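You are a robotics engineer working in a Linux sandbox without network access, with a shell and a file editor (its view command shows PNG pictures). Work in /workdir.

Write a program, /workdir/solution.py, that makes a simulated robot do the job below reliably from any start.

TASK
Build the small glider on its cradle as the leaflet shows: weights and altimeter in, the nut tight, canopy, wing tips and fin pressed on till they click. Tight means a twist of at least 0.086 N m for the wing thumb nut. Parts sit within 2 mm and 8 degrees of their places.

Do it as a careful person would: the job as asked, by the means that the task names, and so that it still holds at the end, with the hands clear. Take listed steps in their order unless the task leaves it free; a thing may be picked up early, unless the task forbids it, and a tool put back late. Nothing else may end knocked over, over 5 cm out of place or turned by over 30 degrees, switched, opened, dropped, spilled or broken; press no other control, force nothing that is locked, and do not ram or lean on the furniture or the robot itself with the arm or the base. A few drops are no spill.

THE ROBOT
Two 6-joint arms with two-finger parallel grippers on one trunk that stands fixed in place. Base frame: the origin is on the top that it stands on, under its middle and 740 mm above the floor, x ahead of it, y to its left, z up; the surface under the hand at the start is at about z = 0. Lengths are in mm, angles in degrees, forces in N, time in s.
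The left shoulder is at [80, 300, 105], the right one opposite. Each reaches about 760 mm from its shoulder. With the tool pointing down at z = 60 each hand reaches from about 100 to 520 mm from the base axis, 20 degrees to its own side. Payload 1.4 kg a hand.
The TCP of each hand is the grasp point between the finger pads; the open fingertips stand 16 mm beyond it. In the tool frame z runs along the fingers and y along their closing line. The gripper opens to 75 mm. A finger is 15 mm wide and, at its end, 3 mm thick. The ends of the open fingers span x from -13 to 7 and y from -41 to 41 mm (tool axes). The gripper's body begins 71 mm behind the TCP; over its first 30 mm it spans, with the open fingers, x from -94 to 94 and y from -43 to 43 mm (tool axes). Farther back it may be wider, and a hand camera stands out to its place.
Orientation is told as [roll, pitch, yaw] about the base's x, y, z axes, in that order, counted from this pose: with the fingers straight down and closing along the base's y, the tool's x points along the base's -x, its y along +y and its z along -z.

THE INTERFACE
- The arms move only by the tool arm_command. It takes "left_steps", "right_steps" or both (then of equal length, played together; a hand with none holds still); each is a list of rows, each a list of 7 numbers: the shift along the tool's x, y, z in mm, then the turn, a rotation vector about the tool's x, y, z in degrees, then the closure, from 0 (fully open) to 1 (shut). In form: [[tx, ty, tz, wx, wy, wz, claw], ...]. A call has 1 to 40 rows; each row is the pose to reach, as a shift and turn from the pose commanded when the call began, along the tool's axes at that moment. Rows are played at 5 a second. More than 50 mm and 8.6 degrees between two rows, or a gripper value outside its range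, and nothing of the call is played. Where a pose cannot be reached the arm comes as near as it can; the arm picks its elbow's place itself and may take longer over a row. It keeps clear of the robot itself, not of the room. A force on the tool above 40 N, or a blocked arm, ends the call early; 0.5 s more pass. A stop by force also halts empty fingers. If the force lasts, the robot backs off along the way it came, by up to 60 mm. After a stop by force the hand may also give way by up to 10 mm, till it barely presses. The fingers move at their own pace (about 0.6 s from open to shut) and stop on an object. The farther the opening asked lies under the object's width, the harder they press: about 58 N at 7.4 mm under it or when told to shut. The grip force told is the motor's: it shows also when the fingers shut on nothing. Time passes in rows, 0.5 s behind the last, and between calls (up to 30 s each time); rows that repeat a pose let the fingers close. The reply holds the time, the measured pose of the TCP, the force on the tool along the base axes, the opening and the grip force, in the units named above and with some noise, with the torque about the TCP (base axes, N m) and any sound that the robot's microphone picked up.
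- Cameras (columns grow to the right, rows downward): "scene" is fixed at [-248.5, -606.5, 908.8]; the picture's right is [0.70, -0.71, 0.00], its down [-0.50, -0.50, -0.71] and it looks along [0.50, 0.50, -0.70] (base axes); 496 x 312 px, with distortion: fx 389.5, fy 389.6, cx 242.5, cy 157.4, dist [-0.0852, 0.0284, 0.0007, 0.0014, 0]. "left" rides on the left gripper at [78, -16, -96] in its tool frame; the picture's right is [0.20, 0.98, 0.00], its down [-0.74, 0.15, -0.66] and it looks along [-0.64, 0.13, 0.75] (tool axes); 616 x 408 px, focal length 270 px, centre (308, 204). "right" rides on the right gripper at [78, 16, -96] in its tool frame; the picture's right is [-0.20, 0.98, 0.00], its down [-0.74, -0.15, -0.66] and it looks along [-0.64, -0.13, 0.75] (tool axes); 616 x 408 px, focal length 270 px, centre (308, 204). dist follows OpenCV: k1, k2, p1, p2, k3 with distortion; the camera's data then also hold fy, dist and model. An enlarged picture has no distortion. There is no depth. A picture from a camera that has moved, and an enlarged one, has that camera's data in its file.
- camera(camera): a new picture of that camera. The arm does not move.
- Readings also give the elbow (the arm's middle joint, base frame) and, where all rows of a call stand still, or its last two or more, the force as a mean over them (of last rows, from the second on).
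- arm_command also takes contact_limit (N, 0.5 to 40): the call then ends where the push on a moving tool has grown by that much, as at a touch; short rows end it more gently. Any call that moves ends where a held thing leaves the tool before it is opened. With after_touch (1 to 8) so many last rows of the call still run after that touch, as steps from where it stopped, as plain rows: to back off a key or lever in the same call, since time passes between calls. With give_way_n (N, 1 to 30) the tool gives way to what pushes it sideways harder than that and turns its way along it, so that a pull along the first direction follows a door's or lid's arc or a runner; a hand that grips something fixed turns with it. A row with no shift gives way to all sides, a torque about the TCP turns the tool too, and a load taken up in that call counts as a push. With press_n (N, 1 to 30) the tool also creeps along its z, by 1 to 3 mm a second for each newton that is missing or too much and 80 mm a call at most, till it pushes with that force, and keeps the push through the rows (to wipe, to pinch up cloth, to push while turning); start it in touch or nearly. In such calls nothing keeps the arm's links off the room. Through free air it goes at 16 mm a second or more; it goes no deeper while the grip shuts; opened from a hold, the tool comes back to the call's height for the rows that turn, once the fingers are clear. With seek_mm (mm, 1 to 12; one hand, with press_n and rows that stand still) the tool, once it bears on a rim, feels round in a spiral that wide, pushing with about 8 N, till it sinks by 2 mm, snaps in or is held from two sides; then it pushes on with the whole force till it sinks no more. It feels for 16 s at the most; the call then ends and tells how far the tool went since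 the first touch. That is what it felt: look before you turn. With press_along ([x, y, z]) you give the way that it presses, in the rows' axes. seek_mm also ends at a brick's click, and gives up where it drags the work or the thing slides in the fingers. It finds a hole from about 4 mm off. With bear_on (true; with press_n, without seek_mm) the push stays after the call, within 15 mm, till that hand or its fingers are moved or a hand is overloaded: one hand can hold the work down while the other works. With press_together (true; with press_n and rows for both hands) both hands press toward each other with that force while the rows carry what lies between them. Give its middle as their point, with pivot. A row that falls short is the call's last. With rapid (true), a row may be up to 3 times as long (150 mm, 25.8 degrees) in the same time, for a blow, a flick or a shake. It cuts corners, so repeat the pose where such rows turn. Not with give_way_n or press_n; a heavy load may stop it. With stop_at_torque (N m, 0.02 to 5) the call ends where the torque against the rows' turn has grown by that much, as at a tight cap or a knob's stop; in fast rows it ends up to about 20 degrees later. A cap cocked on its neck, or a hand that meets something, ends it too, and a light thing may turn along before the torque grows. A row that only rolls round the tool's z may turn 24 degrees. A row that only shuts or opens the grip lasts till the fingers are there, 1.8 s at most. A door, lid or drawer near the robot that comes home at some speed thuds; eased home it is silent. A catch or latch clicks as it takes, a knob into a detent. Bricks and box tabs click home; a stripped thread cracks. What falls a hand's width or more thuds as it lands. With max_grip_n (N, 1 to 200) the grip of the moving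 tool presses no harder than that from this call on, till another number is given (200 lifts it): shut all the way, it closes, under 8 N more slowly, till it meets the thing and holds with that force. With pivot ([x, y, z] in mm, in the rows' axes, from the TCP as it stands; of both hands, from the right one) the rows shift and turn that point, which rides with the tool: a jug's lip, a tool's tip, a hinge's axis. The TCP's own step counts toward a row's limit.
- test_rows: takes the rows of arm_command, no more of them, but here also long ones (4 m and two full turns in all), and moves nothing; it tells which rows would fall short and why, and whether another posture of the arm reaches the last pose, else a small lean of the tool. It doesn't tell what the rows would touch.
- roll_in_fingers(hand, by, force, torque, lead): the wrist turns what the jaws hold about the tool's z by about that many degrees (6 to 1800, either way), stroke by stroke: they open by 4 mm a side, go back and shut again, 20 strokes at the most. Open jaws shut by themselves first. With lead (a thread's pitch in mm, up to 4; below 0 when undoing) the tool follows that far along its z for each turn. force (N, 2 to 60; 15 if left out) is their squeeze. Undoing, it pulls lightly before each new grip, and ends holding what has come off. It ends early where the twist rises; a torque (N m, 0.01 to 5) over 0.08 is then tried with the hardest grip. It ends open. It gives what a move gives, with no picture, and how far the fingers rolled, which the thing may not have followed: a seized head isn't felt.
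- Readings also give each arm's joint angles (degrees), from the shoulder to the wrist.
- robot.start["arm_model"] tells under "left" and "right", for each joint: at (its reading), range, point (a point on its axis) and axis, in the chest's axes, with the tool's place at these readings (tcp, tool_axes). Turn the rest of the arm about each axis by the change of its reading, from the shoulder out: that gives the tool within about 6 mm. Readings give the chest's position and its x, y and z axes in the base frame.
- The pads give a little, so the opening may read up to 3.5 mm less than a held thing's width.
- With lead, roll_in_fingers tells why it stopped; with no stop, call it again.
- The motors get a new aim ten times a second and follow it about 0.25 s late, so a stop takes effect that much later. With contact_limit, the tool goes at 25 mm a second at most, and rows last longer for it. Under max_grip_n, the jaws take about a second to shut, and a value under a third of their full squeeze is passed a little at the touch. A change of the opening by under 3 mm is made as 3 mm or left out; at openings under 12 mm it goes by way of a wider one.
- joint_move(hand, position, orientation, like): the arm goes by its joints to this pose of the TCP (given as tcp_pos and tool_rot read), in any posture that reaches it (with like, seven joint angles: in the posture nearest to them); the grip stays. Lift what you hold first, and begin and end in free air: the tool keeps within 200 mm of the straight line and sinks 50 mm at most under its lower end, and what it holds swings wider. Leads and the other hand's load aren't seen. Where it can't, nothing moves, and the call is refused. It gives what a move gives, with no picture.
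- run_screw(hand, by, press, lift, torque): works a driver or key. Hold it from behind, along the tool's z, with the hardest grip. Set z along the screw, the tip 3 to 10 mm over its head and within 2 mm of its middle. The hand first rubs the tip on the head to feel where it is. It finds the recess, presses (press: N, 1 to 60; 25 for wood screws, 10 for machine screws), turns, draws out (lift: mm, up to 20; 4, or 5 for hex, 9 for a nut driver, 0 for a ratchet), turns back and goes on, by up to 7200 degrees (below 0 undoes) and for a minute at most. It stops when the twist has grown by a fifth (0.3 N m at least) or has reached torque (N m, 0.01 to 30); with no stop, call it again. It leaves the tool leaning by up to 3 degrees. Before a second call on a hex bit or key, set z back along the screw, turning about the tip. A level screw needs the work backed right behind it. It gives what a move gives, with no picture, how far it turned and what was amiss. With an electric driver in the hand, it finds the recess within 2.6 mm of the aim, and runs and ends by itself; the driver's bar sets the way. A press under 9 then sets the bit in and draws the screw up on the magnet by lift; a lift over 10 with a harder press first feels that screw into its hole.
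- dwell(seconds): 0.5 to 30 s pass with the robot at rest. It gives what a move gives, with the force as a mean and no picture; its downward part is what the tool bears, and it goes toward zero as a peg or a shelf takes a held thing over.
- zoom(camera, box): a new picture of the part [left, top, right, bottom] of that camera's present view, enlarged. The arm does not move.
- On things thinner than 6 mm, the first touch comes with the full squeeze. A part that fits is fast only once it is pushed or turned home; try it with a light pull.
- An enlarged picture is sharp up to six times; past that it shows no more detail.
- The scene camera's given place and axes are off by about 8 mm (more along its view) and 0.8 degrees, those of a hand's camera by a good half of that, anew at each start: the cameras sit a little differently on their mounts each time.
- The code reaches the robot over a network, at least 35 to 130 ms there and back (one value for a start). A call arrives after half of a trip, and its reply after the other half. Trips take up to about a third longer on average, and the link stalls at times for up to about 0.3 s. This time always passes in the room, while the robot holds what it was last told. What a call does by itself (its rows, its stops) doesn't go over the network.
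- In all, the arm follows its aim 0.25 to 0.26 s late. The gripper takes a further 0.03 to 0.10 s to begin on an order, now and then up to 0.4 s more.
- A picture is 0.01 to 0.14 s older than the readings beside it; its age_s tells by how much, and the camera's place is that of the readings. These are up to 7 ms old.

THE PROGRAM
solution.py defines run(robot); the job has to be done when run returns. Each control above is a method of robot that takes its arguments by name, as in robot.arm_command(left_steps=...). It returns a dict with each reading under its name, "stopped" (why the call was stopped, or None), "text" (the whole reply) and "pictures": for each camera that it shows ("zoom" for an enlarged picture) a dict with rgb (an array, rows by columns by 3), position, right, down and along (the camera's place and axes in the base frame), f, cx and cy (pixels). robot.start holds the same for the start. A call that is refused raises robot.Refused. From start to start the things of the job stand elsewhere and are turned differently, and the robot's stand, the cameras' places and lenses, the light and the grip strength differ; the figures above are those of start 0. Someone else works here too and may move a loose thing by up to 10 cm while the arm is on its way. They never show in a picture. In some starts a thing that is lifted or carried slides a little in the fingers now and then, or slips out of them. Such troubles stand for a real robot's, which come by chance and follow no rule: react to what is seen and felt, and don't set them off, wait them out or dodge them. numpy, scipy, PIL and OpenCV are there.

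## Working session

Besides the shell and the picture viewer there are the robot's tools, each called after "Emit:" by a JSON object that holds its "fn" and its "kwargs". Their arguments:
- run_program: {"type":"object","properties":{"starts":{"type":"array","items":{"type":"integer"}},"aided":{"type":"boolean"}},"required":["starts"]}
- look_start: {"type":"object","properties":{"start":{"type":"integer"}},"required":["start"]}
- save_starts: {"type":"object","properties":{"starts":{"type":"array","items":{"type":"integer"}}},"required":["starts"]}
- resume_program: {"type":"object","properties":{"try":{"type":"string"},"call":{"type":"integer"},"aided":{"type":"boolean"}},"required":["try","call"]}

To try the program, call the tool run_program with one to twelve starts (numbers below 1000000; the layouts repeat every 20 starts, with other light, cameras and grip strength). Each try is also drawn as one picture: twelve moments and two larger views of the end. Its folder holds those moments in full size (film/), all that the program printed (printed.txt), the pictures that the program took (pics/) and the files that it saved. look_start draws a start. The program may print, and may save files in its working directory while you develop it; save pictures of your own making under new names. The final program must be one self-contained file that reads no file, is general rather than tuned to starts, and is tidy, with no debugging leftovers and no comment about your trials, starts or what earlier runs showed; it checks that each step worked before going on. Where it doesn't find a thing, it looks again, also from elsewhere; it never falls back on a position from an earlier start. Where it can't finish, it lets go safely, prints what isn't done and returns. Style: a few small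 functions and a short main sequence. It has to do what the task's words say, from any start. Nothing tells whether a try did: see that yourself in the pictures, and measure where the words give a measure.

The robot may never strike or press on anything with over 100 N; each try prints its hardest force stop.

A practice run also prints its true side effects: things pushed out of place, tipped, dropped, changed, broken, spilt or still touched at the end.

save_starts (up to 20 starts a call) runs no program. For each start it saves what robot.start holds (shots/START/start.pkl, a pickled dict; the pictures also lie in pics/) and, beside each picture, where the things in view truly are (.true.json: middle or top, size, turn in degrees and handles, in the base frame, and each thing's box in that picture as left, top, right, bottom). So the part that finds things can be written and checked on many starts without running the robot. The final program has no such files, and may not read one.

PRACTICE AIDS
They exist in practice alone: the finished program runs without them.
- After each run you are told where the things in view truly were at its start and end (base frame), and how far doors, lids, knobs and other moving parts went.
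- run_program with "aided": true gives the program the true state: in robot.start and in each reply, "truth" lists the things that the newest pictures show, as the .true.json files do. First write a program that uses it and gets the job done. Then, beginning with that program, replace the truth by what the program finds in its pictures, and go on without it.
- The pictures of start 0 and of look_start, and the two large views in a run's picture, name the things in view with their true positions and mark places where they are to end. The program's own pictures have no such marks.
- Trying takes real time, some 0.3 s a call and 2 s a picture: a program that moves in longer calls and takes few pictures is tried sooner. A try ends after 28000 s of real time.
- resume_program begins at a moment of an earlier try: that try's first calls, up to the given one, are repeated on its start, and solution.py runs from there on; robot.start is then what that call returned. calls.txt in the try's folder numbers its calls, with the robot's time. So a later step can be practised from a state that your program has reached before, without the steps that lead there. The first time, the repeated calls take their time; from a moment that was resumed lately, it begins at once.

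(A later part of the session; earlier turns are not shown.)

```bash
cd /workdir && cat src/c_pic.py src/d_arm.py
```

```text
# ---------------------------------------------------------------------------------------------------------- pictures

class Picture:
    def __init__(self, data, grey=None):
        self.f, self.centre = data["f"], np.array([data["cx"], data["cy"]]) - 0.5
        self.read = frame(data["position"], data["right"], data["down"], data["along"])
        self.rgb, self.size = data["rgb"], np.array(data["rgb"].shape[1::-1])
        smooth = cv2.GaussianBlur(self.rgb.astype(np.float32), (0, 0), 0.7)
        self.log = np.log(smooth + 30)
        self.grey = self.white_balance(smooth) if grey is None else grey
        hue, saturation, value = cv2.split(cv2.cvtColor(smooth / self.grey, cv2.COLOR_RGB2HSV))
        masks = [np.ones_like(hue)] * 3 + [np.clip((0.75 - value) / 0.2, 0, 1)]
        for middle, width, least in HUES.values():
            off = abs((hue - middle + 180) % 360 - 180)
            masks.append(np.clip((width - off) / 6 + 0.5, 0, 1) * np.clip((saturation - least) / 0.15 + 0.5, 0, 1) * (value > 0.15))
        self.masks = np.array(masks)

    @staticmethod
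    def white_balance(smooth):
        pixels = smooth[::4, ::4].reshape(-1, 3)
        top = pixels.max(1)
        dull = (pixels.min(1) > 0.6 * top) & (top >= np.percentile(top, 40))
        return np.median(pixels[dull] if dull.any() else pixels, axis=0) + 1

    def project(self, points):
        return points[..., :2] / np.maximum(points[..., 2:], 1.0) * self.f + self.centre

    def ray(self, uv):
        return unit(np.r_[(uv - self.centre) / self.f, 1])

    def inside(self, uv, border=4):
        return ((uv > border) & (uv < self.size - 1 - border)).all(-1)

    def lookup(self, maps, colour, uv):
        u, v = np.moveaxis(np.clip(np.rint(uv), 0, self.size - 1).astype(int), -1, 0)
        return maps[colour, v, u]

    def silhouette(self, solids, T):
        """The pixels that solids cover at a pose in the camera's frame."""
        canvas = np.zeros(self.size[::-1], np.uint8)
        for solid in solids:
            corners = apply(T, solid.corners)
            if corners[:, 2].min() > 8:
                hull = cv2.convexHull(np.clip(self.project(corners) * 8, -1e5, 1e5).round().astype(np.int32))
                cv2.fillConvexPoly(canvas, hull, 1, shift=3)
        return canvas

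    def edges_near(self, uv, normal, colour, reach):
        """Offsets and strengths of the picture's edges along each normal."""
        steps = np.arange(-reach - 2, reach + 3.0)
        line = uv[:, None] + steps[:, None] * normal[:, None]
        across = normal[:, None, ::-1] * [1, -1]
        profile = sum(cv2.remap(self.log, (line + k * across).astype(np.float32), None, cv2.INTER_LINEAR,
                                borderMode=cv2.BORDER_REPLICATE) for k in (-1.5, 0, 1.5)) / 3
        slope = norm(profile[:, 2:] - profile[:, :-2], axis=2)
        before, here, after = slope[:, :-2], slope[:, 1:-1], slope[:, 2:]
        offset = steps[2:-2] + np.clip((after - before) / np.maximum(2 * (2 * here - before - after), 1e-6), -0.5, 0.5)
        strength = np.maximum(here - 0.035, 0)
        strength = strength / (strength + 0.1) * ((here > before) & (here >= after))
        own = self.lookup(self.masks, colour[:, None], line[:, 2:-2] - 2.5 * normal[:, None])
        return offset, strength * (0.2 + 0.8 * own)


def visible_edges(picture, camera, shape, T, blockers, spacing=6):
    """Samples of a shape's visible edges. 'pull' tells how a shift of each moves it across its edge in the picture."""
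    s = shape.outline((inv(T) @ camera)[:3, 3], spacing / picture.f)
    local, view = s["point"], inv(camera) @ T
    s["point"], s["seen"] = apply(T, local), apply(view, local)
    s["uv"] = picture.project(s["seen"])
    keep = np.flatnonzero((s["seen"][:, 2] > 30) & (s["seen"][:, 2] < 650) & picture.inside(s["uv"]))
    for other, U, margin in [(shape, T, -0.15), *blockers]:
        if len(keep):
            V = inv(U)
            keep = keep[~other.hides((V @ camera)[:3, 3], apply(V, s["point"][keep]), margin)]
    s = {key: values[keep] for key, values in s.items()}
    along, out = (picture.project(s["seen"] + 0.2 * s[key] @ view[:3, :3].T) - s["uv"] for key in ("along", "out"))
    normal = unit(along[:, ::-1] * [1, -1])
    s["normal"] = normal * np.where((normal * out).sum(1) < 0, -1, 1)[:, None]
    s["scale"] = picture.f / s["seen"][:, 2]
    deeper = -(s["normal"] * s["seen"][:, :2]).sum(1) / s["seen"][:, 2]
    s["pull"] = np.c_[s["normal"], deeper] * s["scale"][:, None] @ camera[:3, :3].T
    return s


def sensitivity(samples, T):
    """How a step of the pose T moves the samples across their edges."""
    return np.c_[samples["pull"], np.radians(np.cross(samples["point"] - T[:3, 3], samples["pull"]))]


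def match(offset, strength, expected, sigma):
    """A soft choice among the edges on each normal: their mean offset, and how sure that match is."""
    weight = strength * np.exp(-0.5 * ((offset - expected[:, None]) / sigma[:, None]) ** 2)
    total = weight.sum(1)
    return (weight * offset).sum(1) / (total + 1e-12), total / (total + 0.15)


def hunt(picture, camera, covariance, points, colours):
    """The camera pose, drawn from a wide prior, that puts the points on the borders of their colours."""
    borders = np.zeros_like(picture.masks)
    for colour in np.unique(colours):
        mask = cv2.medianBlur((picture.masks[colour] > 0.5).astype(np.uint8), 3)
        borders[colour] = sum(cv2.distanceTransform(m, cv2.DIST_L2, 3) for m in (mask, 1 - mask))
    random, mean, prior = np.random.default_rng(0), STILL, inv(covariance)
    chosen = random.permutation(len(points))[:250]
    points, colours = points[chosen], colours[chosen]
    for count, cap in zip((6000, 2000, 1500, *[800] * 7), (40, 30, 25, 20, 15, 12, 9, 7, 5, 4)):
        steps = random.multivariate_normal(mean, covariance, count)
        uv = picture.project(apply(inv(nudged(camera, steps)), points))
        cost = np.minimum(picture.lookup(borders, colours, uv) / cap, 1)
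        shaded = (picture.lookup(picture.masks, COLOURS.index("dark"), uv) > 0.5) & (colours != COLOURS.index("dark"))
        cost = np.where(picture.inside(uv), np.where(shaded, np.minimum(cost, 0.7), cost), 0.7).mean(1)
        best = steps[np.argsort(cost + 0.002 * (steps @ prior * steps).sum(1))[:50]]
        mean, covariance = best[:25].mean(0), 1.3 * np.cov(best.T) + 0.03 * covariance
    return nudged(camera, mean)


def fit(pictures, camera, covariance, things, blockers, levels, start=None, held=None, places=None):
    """Fits the camera's pose and the things' poses to the edges in pictures taken from one place.

    The held thing and the blockers ride with the camera. The last unknown lets the held thing look a little swollen or
    shrunk, which would else be taken for its distance. Returns the camera's pose and covariance, and the things' poses.
    """
    count = 7 + 6 * len(things)
    prior = block_diag(inv(covariance), *[thing.firmness for thing in things], 1 / 0.3 ** 2)
    x = np.zeros(count)
    x[:6] = 0 if start is None else step_between(camera, start)
    for k, (thing, T) in enumerate(zip(things, places or ()), 1):
        x[6 * k:6 * k + 6] = step_between(thing.pose, camera @ inv(start) @ T if thing is held else T)

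    def poses():
        eye = nudged(camera, x[:6])
        ride = eye @ inv(camera)
        return eye, ride, [(ride if t is held else np.eye(4)) @ nudged(t.pose, d) for t, d in zip(things, x[6:-1].reshape(-1, 6))]

    for level in levels:
        eye, ride, places = poses()
        batches, x[-1] = [], 0
        for picture, (k, thing) in itertools.product(pictures, enumerate(things)):
            others = [(t.shape, T, 0.0) for t, T in zip(things, places) if t is not thing]
            s = visible_edges(picture, eye, thing.shape, places[k], others + [(b, ride @ U, m) for b, U, m in blockers])
            if len(s["uv"]):
                J = np.zeros((len(s["uv"]), count))
                J[:, :6], J[:, 6 + 6 * k:12 + 6 * k] = -sensitivity(s, eye) * (thing is not held), sensitivity(s, places[k])
                J[:, -1] = s["scale"] * s["rim"] * (thing is held)
                sigma = np.clip(level * s["scale"], 0.8, 12)
                edges = picture.edges_near(s["uv"], s["normal"], s["colour"], int(2.5 * sigma.max()) + 1)
                batches.append((J, *edges, sigma, sigma ** 2 + (0.3 * s["scale"]) ** 2))
        change, hessian = np.zeros(count), prior
        for _ in range(5):
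            hessian, gradient = prior.copy(), -prior @ x
            for J, offset, strength, sigma, variance in batches:
                residual, sure = match(offset, strength, J @ change, sigma)
                hessian += J.T @ (J * (sure / variance)[:, None])
                gradient += J.T @ (residual * sure / variance)
            change = np.linalg.solve(hessian, gradient)
        x += change
    eye, _, places = poses()
    return eye, inv(hessian)[:6, :6], places


def agreement(pictures, camera, shape, T, blockers):
    """The share of a shape's outline that the pictures show where it should be, and the number of samples."""
    found = []
    for picture in pictures:
        s = visible_edges(picture, camera, shape, T, blockers, spacing=3)
        if len(s["uv"]):
            sigma = np.maximum(0.4 * s["scale"], 1.0)
            offset, strength = picture.edges_near(s["uv"], s["normal"], s["colour"], int(2 * sigma.max()) + 1)
            near = (strength * (abs(offset) < 1.5 * sigma[:, None])).max(1)
            found += list(np.minimum(near / 0.35, 1)[s["rim"]])
    return np.mean(found or [0.0]), len(found)


# ---------------------------------------------------------------------------------------------------------- the arms

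SHOULDER, UPPER_ARM, FOREARM, FOREARM_BEND, WRIST = 20.0, 264.0, 252.25, 13.76, 74.0
TOOL = pose(turn=180 * Y) @ pose((44, 0, 166.3))
LOWEST, HIGHEST = np.array([-145, -88, 22, -88, 2, -118]), np.array([145, 118, 175, 88, 178, 118])
STIFFNESS = np.radians([80, 80, 80, 10, 10, 10]) * 1000  # N mm per degree
FRICTION = np.array([0.25, 0.7, 0.55, 0.3, 0.5, 0.4])  # by how much each joint trails its aim
SHAKE = np.array([0.6, 0, 1, -1, 1, 0.8])  # frees the joints from their friction while the tool nearly keeps its place
OPEN = 75.0
FINGERTIP = np.array([5.0, 0, 16])


def forward(q):
    """The tool's pose for joint angles, from the arm's base axis at the height of its shoulder."""
    slopes = np.radians(np.cumsum(q[..., 1:4], -1) - [0, FOREARM_BEND, 0])
    links = np.array([UPPER_ARM, FOREARM, WRIST])
    wrist = np.multiply.outer(SHOULDER + np.sin(slopes) @ links, X) + np.multiply.outer(np.cos(slopes) @ links, Z)
    pitch = np.multiply.outer(q[..., 1:4].sum(-1) - 180, Y)
    return turned(Z, q[..., 0]) @ pose(wrist, pitch) @ turned(X, 90 - q[..., 4]) @ turned(Z, -q[..., 5]) @ TOOL


def inverse(T):
    """The joint angles for a pose of the tool; not numbers where the arm is too short."""
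    W = T @ inv(TOOL)
    bearing = np.degrees(np.arctan2(W[..., 1, 3], W[..., 0, 3]))
    W = turned(Z, -bearing) @ W
    pitch = np.arctan2(W[..., 0, 2], W[..., 2, 2])
    roll, yaw = np.arcsin(np.clip(-W[..., 1, 2], -1, 1)), np.arctan2(W[..., 1, 0], W[..., 1, 1])
    r, z = W[..., 0, 3] - SHOULDER + WRIST * np.sin(pitch), W[..., 2, 3] + WRIST * np.cos(pitch)
    cosine = (r * r + z * z - UPPER_ARM ** 2 - FOREARM ** 2) / (2 * UPPER_ARM * FOREARM)
    bend = np.arccos(np.where(abs(cosine) < 1, cosine, np.nan))
    shoulder = np.degrees(np.arctan2(r, z) - np.arctan2(FOREARM * np.sin(bend), UPPER_ARM + FOREARM * np.cos(bend)))
    elbow = np.degrees(bend) + FOREARM_BEND
    return np.stack([bearing, shoulder, elbow, 180 + np.degrees(pitch) - shoulder - elbow,
                     90 - np.degrees(roll), -np.degrees(yaw)], -1)


def joint_room(q):
    """How far the joints are from their nearest stop."""
    return np.nan_to_num(np.minimum(q - LOWEST, HIGHEST - q).min(-1), nan=-99)


def as_pose(step):
    return pose(step[..., :3], step[..., 3:])


class Calibration:
    """A Kalman filter on what lies between an arm's readings and the truth on the board."""
    OFFSETS, SAG, STAND, FLANGE, LOCAL = slice(0, 6), slice(6, 10), slice(10, 16), slice(16, 22), slice(22, 28)
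    LOCAL_SPREAD = spread(0.8, 0.3)

    def __init__(self, stand, stand_spread):
        self.x = np.zeros(28)
        self.x[self.STAND] = stand
        self.P = np.diag(np.r_[[2.5] * 6, [2] * 4, stand_spread, spread(1.5, 0.5), self.LOCAL_SPREAD] ** 2)
        self.last = np.zeros(6)

    @classmethod
    def bending(cls, q, x):
        slopes = np.sin(np.radians(np.cumsum(q[..., 1:4], -1) - [0, FOREARM_BEND, 0]))
        loads = np.stack([0.6 * slopes[..., 0] + 0.4 * slopes[..., 1], slopes[..., 1] - 1 + 0.3 * slopes[..., 2],
                          slopes[..., 2], np.cos(np.radians(q[..., 4]))], -1)
        return x[..., cls.OFFSETS] + (x[..., cls.SAG] * loads) @ np.eye(6)[1:5]

    def tool(self, q, x=None):
        x = self.x if x is None else x
        return as_pose(x[..., self.STAND]) @ forward(q + self.bending(q, x)) @ as_pose(x[..., self.FLANGE] + x[..., self.LOCAL])

    def joints(self, T):
        q = inverse(inv(as_pose(self.x[self.STAND])) @ T @ inv(as_pose(self.x[self.FLANGE] + self.x[self.LOCAL])))
        return q - self.bending(q - self.bending(q, self.x), self.x)

    def jacobian(self, q, mount):
        return step_between(self.tool(q) @ mount, self.tool(q, self.x + 0.01 * np.eye(28)) @ mount).T / 0.01

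    def predict(self, q, mount):
        """The camera's pose and its covariance. The local error is forgotten as the arm moves on."""
        keep = np.ones(28)
        keep[self.LOCAL] = kept = 0.95 * np.exp(-norm(q - self.last) / 25)
        self.x, self.P, self.last = self.x * keep, self.P * np.outer(keep, keep), q
        self.P[self.LOCAL, self.LOCAL] += np.diag((1 - kept ** 2) * self.LOCAL_SPREAD ** 2)
        H = self.jacobian(q, mount)
        return self.tool(q) @ mount, H @ self.P @ H.T

    def correct(self, q, mount, camera, covariance):
        start = self.x
        for _ in range(3):
            H = self.jacobian(q, mount)
            S = H @ self.P @ H.T
            gain = self.P @ H.T @ inv(S)
            self.x = start + gain @ (step_between(self.tool(q) @ mount, camera) + H @ (self.x - start))
        self.P = self.P - gain @ (S - covariance) @ gain.T


class Arm:
    def __init__(self, robot, side, sounds):
        self.robot, self.side, self.sounds, self.sign = robot, side, sounds, 1 if side == "left" else -1
        model = robot.start["arm_model"][side]
        self.base = pose(np.r_[model["point"][0][:2], model["point"][1][2]] + robot.start["chest position"])
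        self.calibration = self.grey = None
        self.held = self.grip = self.ideal = None  # the thing, its pose in the tool's frame, and that pose as planned
        self.width = self.relay = None
        self.lead = np.zeros(6)  # by how much the aim has to lead the joints, against their load
        self.opening = OPEN
        self.take_in(robot.start)
        self.aim = self.q
        self.mount = inv(self.base @ self.read) @ Picture(robot.start["pictures"][side]).read

    def take_in(self, reply):
        self.reply = reply
        self.sounds.append(reply.get("heard") or "")
        turn = Rotation.from_euler("xyz", reply[self.side + "_tool_rot"], degrees=True).as_rotvec(degrees=True)
        self.read = inv(self.base) @ pose(reply[self.side + "_tcp_pos"], turn) @ turned(Y, 180)
        self.q = inverse(self.read)
        self.gap, self.force = reply[self.side + "_finger_gap"], np.array(reply[self.side + "_force"])

    @property
    def tool(self):
        return self.calibration.tool(self.q)

    @property
    def stand(self):
        return self.calibration.x[Calibration.STAND][:3]

    def joints(self, T):
        return self.calibration.joints(T)

    def room(self, T):
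        """How far the arm stays from its joints' stops and from itself at a pose of the tool; not on the other's ground."""
        q, T = self.joints(T), inv(as_pose(self.calibration.x[Calibration.STAND])) @ T
        bearing, slope = np.radians(q[..., 0]), np.radians(q[..., 1])
        outward = np.multiply.outer(np.cos(bearing), X) + np.multiply.outer(np.sin(bearing), Y)
        shoulder = SHOULDER * outward
        elbow = shoulder + UPPER_ARM * (np.sin(slope)[..., None] * outward + np.cos(slope)[..., None] * Z)
        camera, body = T[..., :3, :] @ self.mount[:, 3], T[..., :3, :] @ [-44, 0, -90, 1]
        gaps = off_line(camera, -105 * Z, 0 * Z) - 90, off_line(camera, shoulder, elbow) - 55, off_line(body, shoulder, elbow) - 136
        return np.where(-self.sign * T[..., 1, 3] < 470, np.fmin(joint_room(q), np.min(gaps, 0) / 2), -99)

    def jump(self, q):
        """Goes by the joints, which also makes the commanded pose known."""
        T = self.base @ forward(q) @ turned(Y, 180)
        angles = Rotation.from_matrix(T[:3, :3]).as_euler("xyz", degrees=True)
        self.take_in(self.robot.joint_move(hand=self.side, position=T[:3, 3].tolist(), orientation=angles.tolist()))
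        self.aim = q

    def play(self, path, opening=None, **options):
        """Commands the joint angles of the path, a row for each."""
        self.opening = self.opening if opening is None else opening
        path = np.array(path)
        if joint_room(path).min() < -1:
            raise Setback("the arm cannot reach there")
        starts = np.vstack([self.aim, path[:-1]])
        steps = step_between(forward(starts), forward(path))
        counts = np.maximum(norm(steps[:, :3], axis=1) / 47, norm(steps[:, 3:], axis=1) / 8.2).astype(int) + 1
        path = np.vstack([np.linspace(a, b, count + 1)[1:] for a, b, count in zip(starts, path, counts)])
        for first in range(0, len(path), 20):
            rows = step_between(np.eye(4), inv(forward(self.aim)) @ forward(path[first:first + 20]))
            rows = np.c_[rows, np.full(len(rows), 1 - self.opening / OPEN)]
            self.take_in(self.robot.arm_command(**{self.side + "_steps": rows.tolist()}, **options))
            self.aim = path[first + len(rows) - 1]
            if self.reply["stopped"] or "out of reach" in self.reply["text"]:
                trouble, self.aim = self.reply["stopped"] or "the arm fell short", self.q
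                self.jump(self.q)
                raise Setback(trouble)

    def route(self, *points, pace=1.0):
        """Rows from the present aim through the given joint angles, eased in and out."""
        points = np.array([self.aim, *points])
        fine = np.vstack([np.linspace(a, b, 12) for a, b in zip(points, points[1:])])
        steps = step_between(forward(fine[:-1]), forward(fine[1:]))
        way = np.r_[0, np.cumsum(np.maximum(norm(steps[:, :3], axis=1) / 40, norm(steps[:, 3:], axis=1) / 7.5) + 1e-6)] / pace
        speeds = np.minimum(np.minimum(ramp := np.arange(1, int(way[-1]) + 4), ramp[::-1]) / 2.5, 1)
        marks = np.cumsum(speeds) / speeds.sum() * way[-1]
        return np.transpose([np.interp(marks, way, angles) for angles in fine.T])

    @property
    def clicked(self):
        """Whether a part has been heard to snap home, and not to pop off again."""
        heard = " ".join(self.sounds)
        return max(heard.rfind("snap"), heard.rfind("click")) > heard.rfind("pop")

    def square(self, thing, grip):
        """Takes it that the thing lies flat between the pads, as near to the grip as that allows."""
        thing.pose = self.tool @ nudged(self.ideal, step_between(self.ideal, grip) * [1, 0, 1, 0, 1, 0])
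        thing.heading = np.degrees(np.arctan2(-self.tool[0, 1], self.tool[1, 1]))

    def holds(self, width):
        return max(width - 4.5, 0.4) < self.gap < width + 2.5

    def fingers(self, tool, margin):
        parts = [(shape, tool @ pose(side * self.gap / 2 * Y), margin) for side, shape in FINGERS.items()]
        return parts + [(HAND_BODY, tool, margin)]
```

```bash
cd /workdir && cat src/e_see.py src/f_plan.py
```

```text
# ------------------------------------------------------------------------------------------------------------ seeing

@dataclass
class View:
    arm: Arm
    pictures: list
    camera: np.ndarray
    hand: list  # the parts of the hand, which hide things


def grown(mask, pixels):
    return cv2.dilate(mask, np.ones((2 * pixels + 1,) * 2, np.uint8))


def alike(a, b):
    return a in (b, "printed") or (a in HUES and b in HUES and abs(HUES[a][0] - HUES[b][0]) < HUES[a][1] + HUES[b][1] + 2)


def overlap(evidence, silhouette):
    """How well a silhouette covers the pixels of the thing's colour, 1 at best."""
    area = silhouette.sum() + 1.0
    inside, around = evidence[silhouette > 0], evidence[grown(silhouette, int(area ** 0.5 / 5) + 1) > silhouette]
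    return (inside.sum() - (around > 0).sum()) / max((inside != 0).sum(), 0.5 * area)


class Bench:
    """What is known of the things on the table, and how the hand cameras keep it up to date."""

    def __init__(self, robot):
        self.robot = robot
        self.sounds = []
        self.arms = [Arm(robot, side, self.sounds) for side in ("left", "right")]
        self.fixtures, self.parts = make_kit()
        self.canopy, self.wing, self.nut = (self.parts[k] for k in (3, 4, 6))

    def other(self, arm):
        return self.arms[arm is self.arms[0]]

    def holder(self, thing):
        return next((arm for arm in self.arms if arm.held is thing), None)

    def known(self, *but):
        return [thing for thing in self.fixtures + self.parts if thing.pose is not None and thing not in but]

    def blockers(self, view, thing):
        return view.hand + [(other.shape, other.pose, 0.0) for other in self.known(thing)]

    def photo(self, arm):
        picture = Picture(self.robot.camera(camera=arm.side)["pictures"][arm.side], arm.grey)
        arm.grey = picture.grey
        return picture

    def zoom(self, arm, wide, camera, point, width):
        """An enlarged picture of so many mm round the point."""
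        seen = inv(camera)[:3] @ np.r_[point, 1]
        half = wide.size / 2 * np.clip(width * wide.f / max(seen[2], 1) / wide.size[1], 1 / 6, 0.9)
        middle = np.clip(wide.project(seen), half, wide.size - half)
        box = np.r_[middle - half, middle + half].astype(int).tolist()
        return Picture(self.robot.zoom(camera=arm.side, box=box)["pictures"]["zoom"], wide.grey)

    def look(self, arm, *details):
        """Takes a picture, and one more of each detail (point, width); corrects the arm's and the things' poses."""
        pictures = [self.photo(arm)]
        camera, covariance = arm.calibration.predict(arm.q, arm.mount)
        hand = arm.fingers(arm.tool, 2.5)
        things = [thing for thing in self.known() if all(thing is not a.held for a in self.arms if a is not arm)]
        if arm.held:
            arm.square(arm.held, arm.grip)
        doubt = np.sqrt(np.diag(covariance) @ spread(1, 3 ** 2) / 3)
        eye = hunt(pictures[0], camera, covariance, *self.landmarks(camera, arm)) if doubt > 5 else camera
        levels = [level for level in (5, 3) if level < 2 * doubt] + [1.6, 0.8]
        eye, posterior, places = fit(pictures, camera, covariance, things, hand, levels, eye, arm.held)
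        pictures += [self.zoom(arm, pictures[0], eye, *detail) for detail in details]
        if details:
            eye, posterior, places = fit(pictures, camera, covariance, things, hand, (1.0, 0.5, 0.25), eye, arm.held, places)
        view = View(arm, pictures, eye, arm.fingers(eye @ inv(arm.mount), 2.5))
        if arm.held:
            k = things.index(arm.held)
            places[k] = self.after_slide(view, arm.held, places[k])
        shares = [agreement(pictures, eye, thing.shape, T, view.hand + [(t.shape, U, 0.0) for t, U in zip(things, places) if t is not thing])
                  for thing, T in zip(things, places)]
        view.shares = dict(zip(things, shares))
        share, count = np.array([s for thing, s in view.shares.items() if thing is not arm.held]).T
        view.trust = share @ count / (count.sum() + 10)
        if view.trust > 0.55:
            arm.calibration.correct(arm.q, arm.mount, eye, posterior)
        for thing, T, (share, count) in zip(things, places, shares):
            if share > 0.55 and count > 15 and thing is arm.held:
                arm.grip = arm.mount @ inv(eye) @ T
                thing.pose = arm.tool @ arm.grip
            elif share > 0.55 and count > 15 and view.trust > 0.55:
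                thing.pose = T
        return view

    def after_slide(self, view, thing, T):
        """The pose of a held thing that fits the view clearly better than T, if it has slid in the fingers."""
        blockers = self.blockers(view, thing)
        share = agreement(view.pictures, view.camera, thing.shape, T, blockers)[0]
        for start in (pose(), raised(pose(), -4)) if share < 0.7 else ():
            guess = Thing("guess", thing.shape, start @ T, SLID, heading=thing.heading)
            U = fit(view.pictures, view.camera, 1e-6 * np.eye(6), [guess], blockers, (3, 2, 1, 0.5), held=guess)[2][0]
            better, count = agreement(view.pictures, view.camera, thing.shape, U, blockers)
            note("slide?", round(share, 2), round(better, 2), count, step_between(T, U).round(1))
            if better > share + 0.15 and count > 30:
                return U
        return T

    def landmarks(self, camera, arm):
        """Points on the outlines of the brightly coloured things, and their colours."""
        points, colours = [], []
        for thing in self.known(arm.held):
            eye = (inv(thing.pose) @ camera)[:3, 3]
            s = thing.shape.outline(eye, 0.015)
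            keep = s["rim"] & (s["colour"] >= COLOURS.index("red")) & (s["colour"] != COLOURS.index("tan"))
            keep &= ~thing.shape.hides(eye, s["point"] + 1.5 * s["out"] + 60 * unit(s["point"] - eye), 0)
            points.append(apply(thing.pose, s["point"][keep]))
            colours.append(s["colour"][keep])
        return np.vstack(points), np.concatenate(colours)

    def calibrate_mount(self, arm):
        """Finds where the camera truly sits on the hand from the outlines of the open fingers."""
        pictures = [self.photo(arm), Picture(self.robot.start["pictures"][arm.side])]
        covariance = np.diag(spread(5, 0.4) ** 2)
        fingers = [Thing("finger", shape, pose(side * OPEN / 2 * Y), STILL) for side, shape in FINGERS.items()]
        points = np.vstack([visible_edges(pictures[0], arm.mount, t.shape, t.pose, [])["point"] for t in fingers])
        starts = [hunt(picture, arm.mount, covariance, points, np.full(len(points), COLOURS.index("dark"))) for picture in pictures]
        mounts = [fit(pictures, arm.mount, covariance, fingers, [], (1.5, 1, 0.5, 0.3, 0.3), start)[0] for start in starts]
        arm.mount = max(mounts, key=lambda mount: sum(agreement(pictures, mount, t.shape, t.pose, [])[0] for t in fingers))

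    def evidence(self, view, picture, thing):
        """For each pixel: 1 where it has the thing's colour, 0 where other things may hide it, -1 elsewhere."""
        hidden, confusing = np.zeros((2, *picture.size[::-1]), np.uint8)
        for shape, T, _ in self.blockers(view, thing):
            hidden |= picture.silhouette(shape.solids, inv(view.camera) @ T)
            confusing |= picture.silhouette([s for s in shape.solids if alike(s.colour, thing.colour)], inv(view.camera) @ T)
        blur = int(picture.f / 250) + 1
        own = (picture.masks[COLOURS.index(thing.colour)] > 0.5) & (grown(confusing, blur + 1) == 0)
        own = cv2.morphologyEx(own.astype(np.uint8), cv2.MORPH_CLOSE, np.ones((blur + 1, blur + 1)))
        cv2.drawContours(own, cv2.findContours(own, cv2.RETR_EXTERNAL, cv2.CHAIN_APPROX_SIMPLE)[0], -1, 1, -1)
        return np.where(own, 1, np.where(grown(hidden, blur + 1), 0, -1)).astype(np.float32)

    def blobs(self, view, picture, evidence, thing):
        """The places of the patches that could be the thing, the likeliest first."""
        found = []
        size = np.sort(thing.shape.high - thing.shape.low)
        _, _, stats, middles = cv2.connectedComponentsWithStats((evidence > 0).astype(np.uint8))
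        for area, uv in zip(stats[1:, cv2.CC_STAT_AREA], middles[1:]):
            place = self.on_floor(view, picture, uv, size[0] / 2)
            depth = (place - view.camera[:3, 3]) @ view.camera[:3, 2]
            share = area * (depth / picture.f) ** 2 / (size[1] * size[2])
            if area > 15 and 40 < depth < 550 and 0.15 < share < 2.5 and -450 < place[0] < 330 and -500 < place[1] < 600:
                found.append((abs(np.log(share)), place))
        return [place for _, place in sorted(found, key=lambda entry: entry[0])]

    @staticmethod
    def on_floor(view, picture, uv, height):
        eye, ray = view.camera[:3, 3], view.camera[:3, :3] @ picture.ray(uv)
        place = eye + ray * (BOARD_TOP + height - eye[2]) / min(ray[2], -0.01)
        return eye + ray * (floor_height(place) + height - eye[2]) / min(ray[2], -0.01)

    def guesses(self, view, picture, evidence, thing, place):
        """The ways of lying near the place whose silhouettes fit best."""
        small = cv2.resize(evidence, None, fx=0.25, fy=0.25, interpolation=cv2.INTER_AREA)
        scored = []
        for rest in thing.rests:
            for yaw in thing.yaws(rest, 12):
                T = thing.lying(rest, place, yaw)
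                middle = apply(T, thing.shape.middle[None])[0]
                stencil = picture.silhouette(thing.shape.solids, inv(view.camera) @ T).astype(np.float32)
                stencil = cv2.resize(stencil, None, fx=0.25, fy=0.25, interpolation=cv2.INTER_AREA)
                reach = int(stencil.sum() ** 0.5 / 2) + 2
                scores = cv2.matchTemplate(np.pad(small, reach), stencil, cv2.TM_CCORR)
                _, best, _, where = cv2.minMaxLoc(scores)
                uv = picture.project(inv(view.camera)[:3] @ np.r_[middle, 1]) + 4 * (np.array(where) - reach)
                moved = self.on_floor(view, picture, uv, middle[2] - floor_height(middle))
                scored.append((best, id(rest), yaw // 90, thing.lying(rest, moved, yaw)))
        kinds = {(rest, quarter): T for _, rest, quarter, T in sorted(scored, key=lambda entry: entry[0])}
        return list(kinds.values())

    def find(self, view, thing):
        """Searches a fresh view for the thing, lying anywhere. Tells how sure the find is, from 0 to 1."""
        wide = view.pictures[0]
        blockers = self.blockers(view, thing)

        def cover(T, view, picture, evidence):
            return overlap(evidence, picture.silhouette(thing.shape.solids, inv(view.camera) @ T))

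        for place in self.blobs(view, wide, self.evidence(view, wide, thing), thing)[:3]:
            picture = self.zoom(view.arm, wide, view.camera, place, 1.3 * norm(thing.shape.high - thing.shape.low) + 15)
            sighting = view, picture, self.evidence(view, picture, thing)
            scored = []
            for T in sorted(self.guesses(*sighting, thing, place), key=lambda T: -cover(T, *sighting))[:4]:
                guess = Thing("guess", thing.shape, T, LYING * [3, 3, 1, 1, 1, 3])
                T = fit([picture], view.camera, 1e-6 * np.eye(6), [guess], blockers, (2, 1, 0.5))[2][0]
                share, count = agreement([picture], view.camera, thing.shape, T, blockers)
                shown = count / max(agreement([picture], view.camera, thing.shape, T, [])[1], 1)
                now = (cover(T, *sighting) + share) / 2
                before = max(cover(T, *thing.sighting), 0) if thing.sighting else 0
                scored.append((now + before / 2, now, shown, T))
            _, quality, shown, T = max(scored, key=lambda entry: entry[0])
            note("find", thing.name, [np.round(s[:3], 2).tolist() for s in scored], step_between(pose(), T).round(1), picture=(view, picture, thing, T))
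            if quality > 0.45:
                thing.pose, thing.slack, thing.sighting = T, LYING, sighting
                return min(quality, shown)
        return 0.0


# ---------------------------------------------------------------------------------------------------------- planning

FINGER_SKIN = {side: np.vstack([solid.skin(spacing) for solid, spacing in zip(shape.solids, (5, 11, 16))])
               for side, shape in FINGERS.items()}
BODY_SKIN = np.vstack([solid.skin(spacing) for solid, spacing in zip(HAND_BODY.solids, (22, 36))])
CAMERA_SKIN = box((-15, 15), (-15, 15), (-28, 2), "dark").skin(14)
SPARE = 4.0  # between each open finger and the thing


def hand_points(arm, gap):
    """Points on the hand, and how far each should keep from things."""
    points = np.vstack([skin + side * gap / 2 * Y for side, skin in FINGER_SKIN.items()] + [BODY_SKIN, apply(arm.mount, CAMERA_SKIN)])
    return points, np.minimum(0.3 + 0.08 * (16 - points[:, 2]), 8)


def clearance(things, tools, points, margins, reach=12):
    """For each pose of the tool, how far its points stay beyond their margins from the floor and the things."""
    world = apply(tools, points)
    room = (world[..., 2] - floor_height(world) - margins).min(-1)
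    low, high = world.min(-2) - reach - 8, world.max(-2) + reach + 8
    for thing in things:
        corners = apply(thing.pose, thing.shape.corners)
        near = np.flatnonzero((room > -5) & (low < corners.max(0)).all(-1) & (high > corners.min(0)).all(-1))
        distance = thing.shape.distance(apply(inv(thing.pose) @ tools[near], points), reach + 8)
        room[near] = np.minimum(room[near], (distance - margins).min(-1))
    return np.minimum(room, reach)


def headroom(bench, arm, tool):
    """How far over a pose the tool has to be to have nothing between its fingers."""
    heights = np.array([30, 45, 60, 75])
    return heights[np.argmax(clearance(bench.known(arm.held), raised(tool, heights), *hand_points(arm, 0)) > 5)]


def grasp_options(bench, arm, thing, T, rise, grasps=None):
    """For each grasp, the cost of having it on the thing at the pose T, and the best such pose of the tool."""
    grasps = grasps or thing.grasps
    tools = T @ thing.twins @ np.array([grasp.tool for grasp in grasps])[:, None]
    room = np.minimum(arm.room(tools), arm.room(raised(tools, rise)))
    cost = np.where((room > 3) & (tools[..., 2, 2] < -0.5), np.maximum(12 - room, 0) / 5 + 2 * (1 + tools[..., 2, 2]), np.inf)
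    widths = np.array([round(grasp.width / 3) * 3 for grasp in grasps])
    for width in np.unique(widths):
        chosen = np.isfinite(cost) & (widths == width)[:, None]
        points, margins = hand_points(arm, width + 2 * SPARE)
        free = clearance(bench.known(thing), tools[chosen], points, margins, 4)
        cost[chosen] += np.where(free > -3.5, (4 - free) / 4 - 3 * np.minimum(free, 0), np.inf)
    return cost.min(1), tools[np.arange(len(grasps)), cost.argmin(1)]


def relay_places(bench, thing):
    """Poses on free patches of the board, in reach of both arms, where the thing can be put down and taken anew."""
    things = bench.known(thing) + [Thing("wing to come", bench.wing.shape, bench.wing.goal)]
    spots = np.array(list(itertools.product(range(-170, 100, 15), range(-240, 250, 15), [0])))
    far = np.max([norm(spots - arm.stand, axis=1) for arm in bench.arms], 0)
    overhead = np.min([t.shape.distance(apply(inv(t.pose), spots + 70 * Z), 70) for t in things], 0)
    merit = overhead - 0.25 * np.maximum(far - 400, 0) - 0.02 * far
    spots, merit = spots[np.argsort(-merit)[:90]], -np.sort(-merit)[:90]
    places = []
    for rest in thing.rests:
        for yaw in thing.yaws(rest, 20):
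            tries = pose(spots) @ thing.lying(rest, np.zeros(3), yaw)
            skin = apply(tries, thing.shape.skin(16))
            free = np.min([t.shape.distance(apply(inv(t.pose), skin), 35).min(1) for t in things], 0)
            places.append(tries[np.argmax(np.where(free > 8, merit + 2 * free, -999))])
    return places


def plan_carry(bench, thing, to_seat):
    """The arm, the grasp and the tool's pose to take the thing with, and where to put it down (None: on its seat)."""
    def options(T, rise):
        costs, tools = zip(*[grasp_options(bench, arm, thing, T, rise) for arm in bench.arms])
        return np.concatenate(costs), np.concatenate(tools)

    own = np.array([grasp.cost for grasp in thing.grasps] * 2)
    first, tools = options(thing.pose, 30)
    rise = thing.entry - thing.drop + 18
    seating = np.min([options(raised(thing.tilted(tilt), thing.drop), rise)[0] + tilt / 4 for tilt in thing.tilts], 0)
    places = [None] if to_seat and (first + own + seating).min() < 6 else [None, *relay_places(bench, thing)]
    costs = np.array([seating] + [options(T, 30)[0] for T in places[1:]])
    to_go = np.r_[0, np.full(len(places) - 1, np.inf)]
    for _ in range(3):
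        onward = (to_go[:, None] + costs).min(0) + own
        to_go = np.minimum(to_go, (costs + onward).min(1) + 4)
    total = to_go[:, None] + costs + own + first
    total[0] += 0 if to_seat else np.inf
    place, k = np.unravel_index(total.argmin(), total.shape)
    if np.isinf(total[place, k]):
        raise Setback("there is no way to grasp it")
    note("plan", thing.name, total.min().round(1), first[k].round(1), own[k].round(1), costs[place, k].round(1), seating.min().round(1), place)
    return bench.arms[k // len(thing.grasps)], thing.grasps[k % len(thing.grasps)], tools[k], places[place]


def lifted(arm, q, height):
    """Joint angles that hold the tool so much higher: straight up where the arm reaches, else by the shoulder."""
    up = inverse(raised(forward(q), height))
    return up if joint_room(up) > 2 else q - np.eye(6)[1] * np.degrees(height / norm(forward(q)[:2, 3]))


def travel(bench, arm, goal, opening=None):
    """Goes to the joint angles by the lowest arch that keeps the hand and its load clear."""
    points, margins = hand_points(arm, max(arm.gap, opening or 0))
    if arm.held:
        load = apply(arm.grip, arm.held.shape.skin(9))
        points, margins = np.r_[points, load], np.r_[margins, 0.03 * norm(load, axis=1)]
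    arches = []
    for up, down in sorted(itertools.product((0, 25, 50, 80, 120, 170), repeat=2), key=sum):
        way = [arm.aim, lifted(arm, arm.aim, up), lifted(arm, goal, down), goal]
        path = arm.route(*way[1:], pace=0.3)
        tools = arm.calibration.tool(path)
        from_ends = np.minimum(*[norm(step_between(tools, end) * spread(1, 2), axis=1) for end in tools[[0, -1]]])
        room = clearance(bench.known(arm.held), tools, points, margins, 16) - np.minimum(from_ends / 3, 16)
        arches.append((room.min() + min(arm.room(tools).min(), 0) if joint_room(path).min() > -1 else -999, way))
        if arches[-1][0] > -1:
            break
    room, way = max(arches, key=lambda arch: round(arch[0]))
    note("travel", arm.side, len(arches), round(room, 1))
    arm.play([*arm.route(*way[1:], pace=0.7 if arm.held else 1.0), goal, goal, goal], opening)


def viewpoint(bench, arm, point, distance, bearing=None, but=None):
    """Joint angles from which the camera sees the point beside the fingers, if it can be along the bearing."""
    yaws, leans = np.reshape(np.meshgrid(np.arange(0, 360, 15), np.arange(-45, 31, 15)), (2, -1))
    tools = turned(Z, yaws) @ turned(Y, leans + 180)
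    rays = tools[:, :3, :3] @ unit(np.array([-0.3, 0.08 * arm.sign, 0.95]))
    eyes = point - distance * rays
    tools[:, :3, 3] = eyes - tools[:, :3, :3] @ arm.mount[:3, 3]
    q = arm.joints(tools)
    usable = (arm.room(tools) > 5) & (clearance(bench.known(arm.held), tools, *hand_points(arm, OPEN), 25) > 20)
    cost = np.where(usable, abs(q[:, 5]) / 90 + 3 * abs(rays[:, 2] + 0.8), np.inf)
    if bearing is not None:
        cost += 4 * (1 - rays[:, :2] @ bearing[:2])
    for thing in bench.known(but):
        cost += 5 * thing.shape.hides(inv(thing.pose)[:3] @ np.r_[point, 1], apply(inv(thing.pose), eyes), 4)
    return cost.min(), q[cost.argmin()]
```

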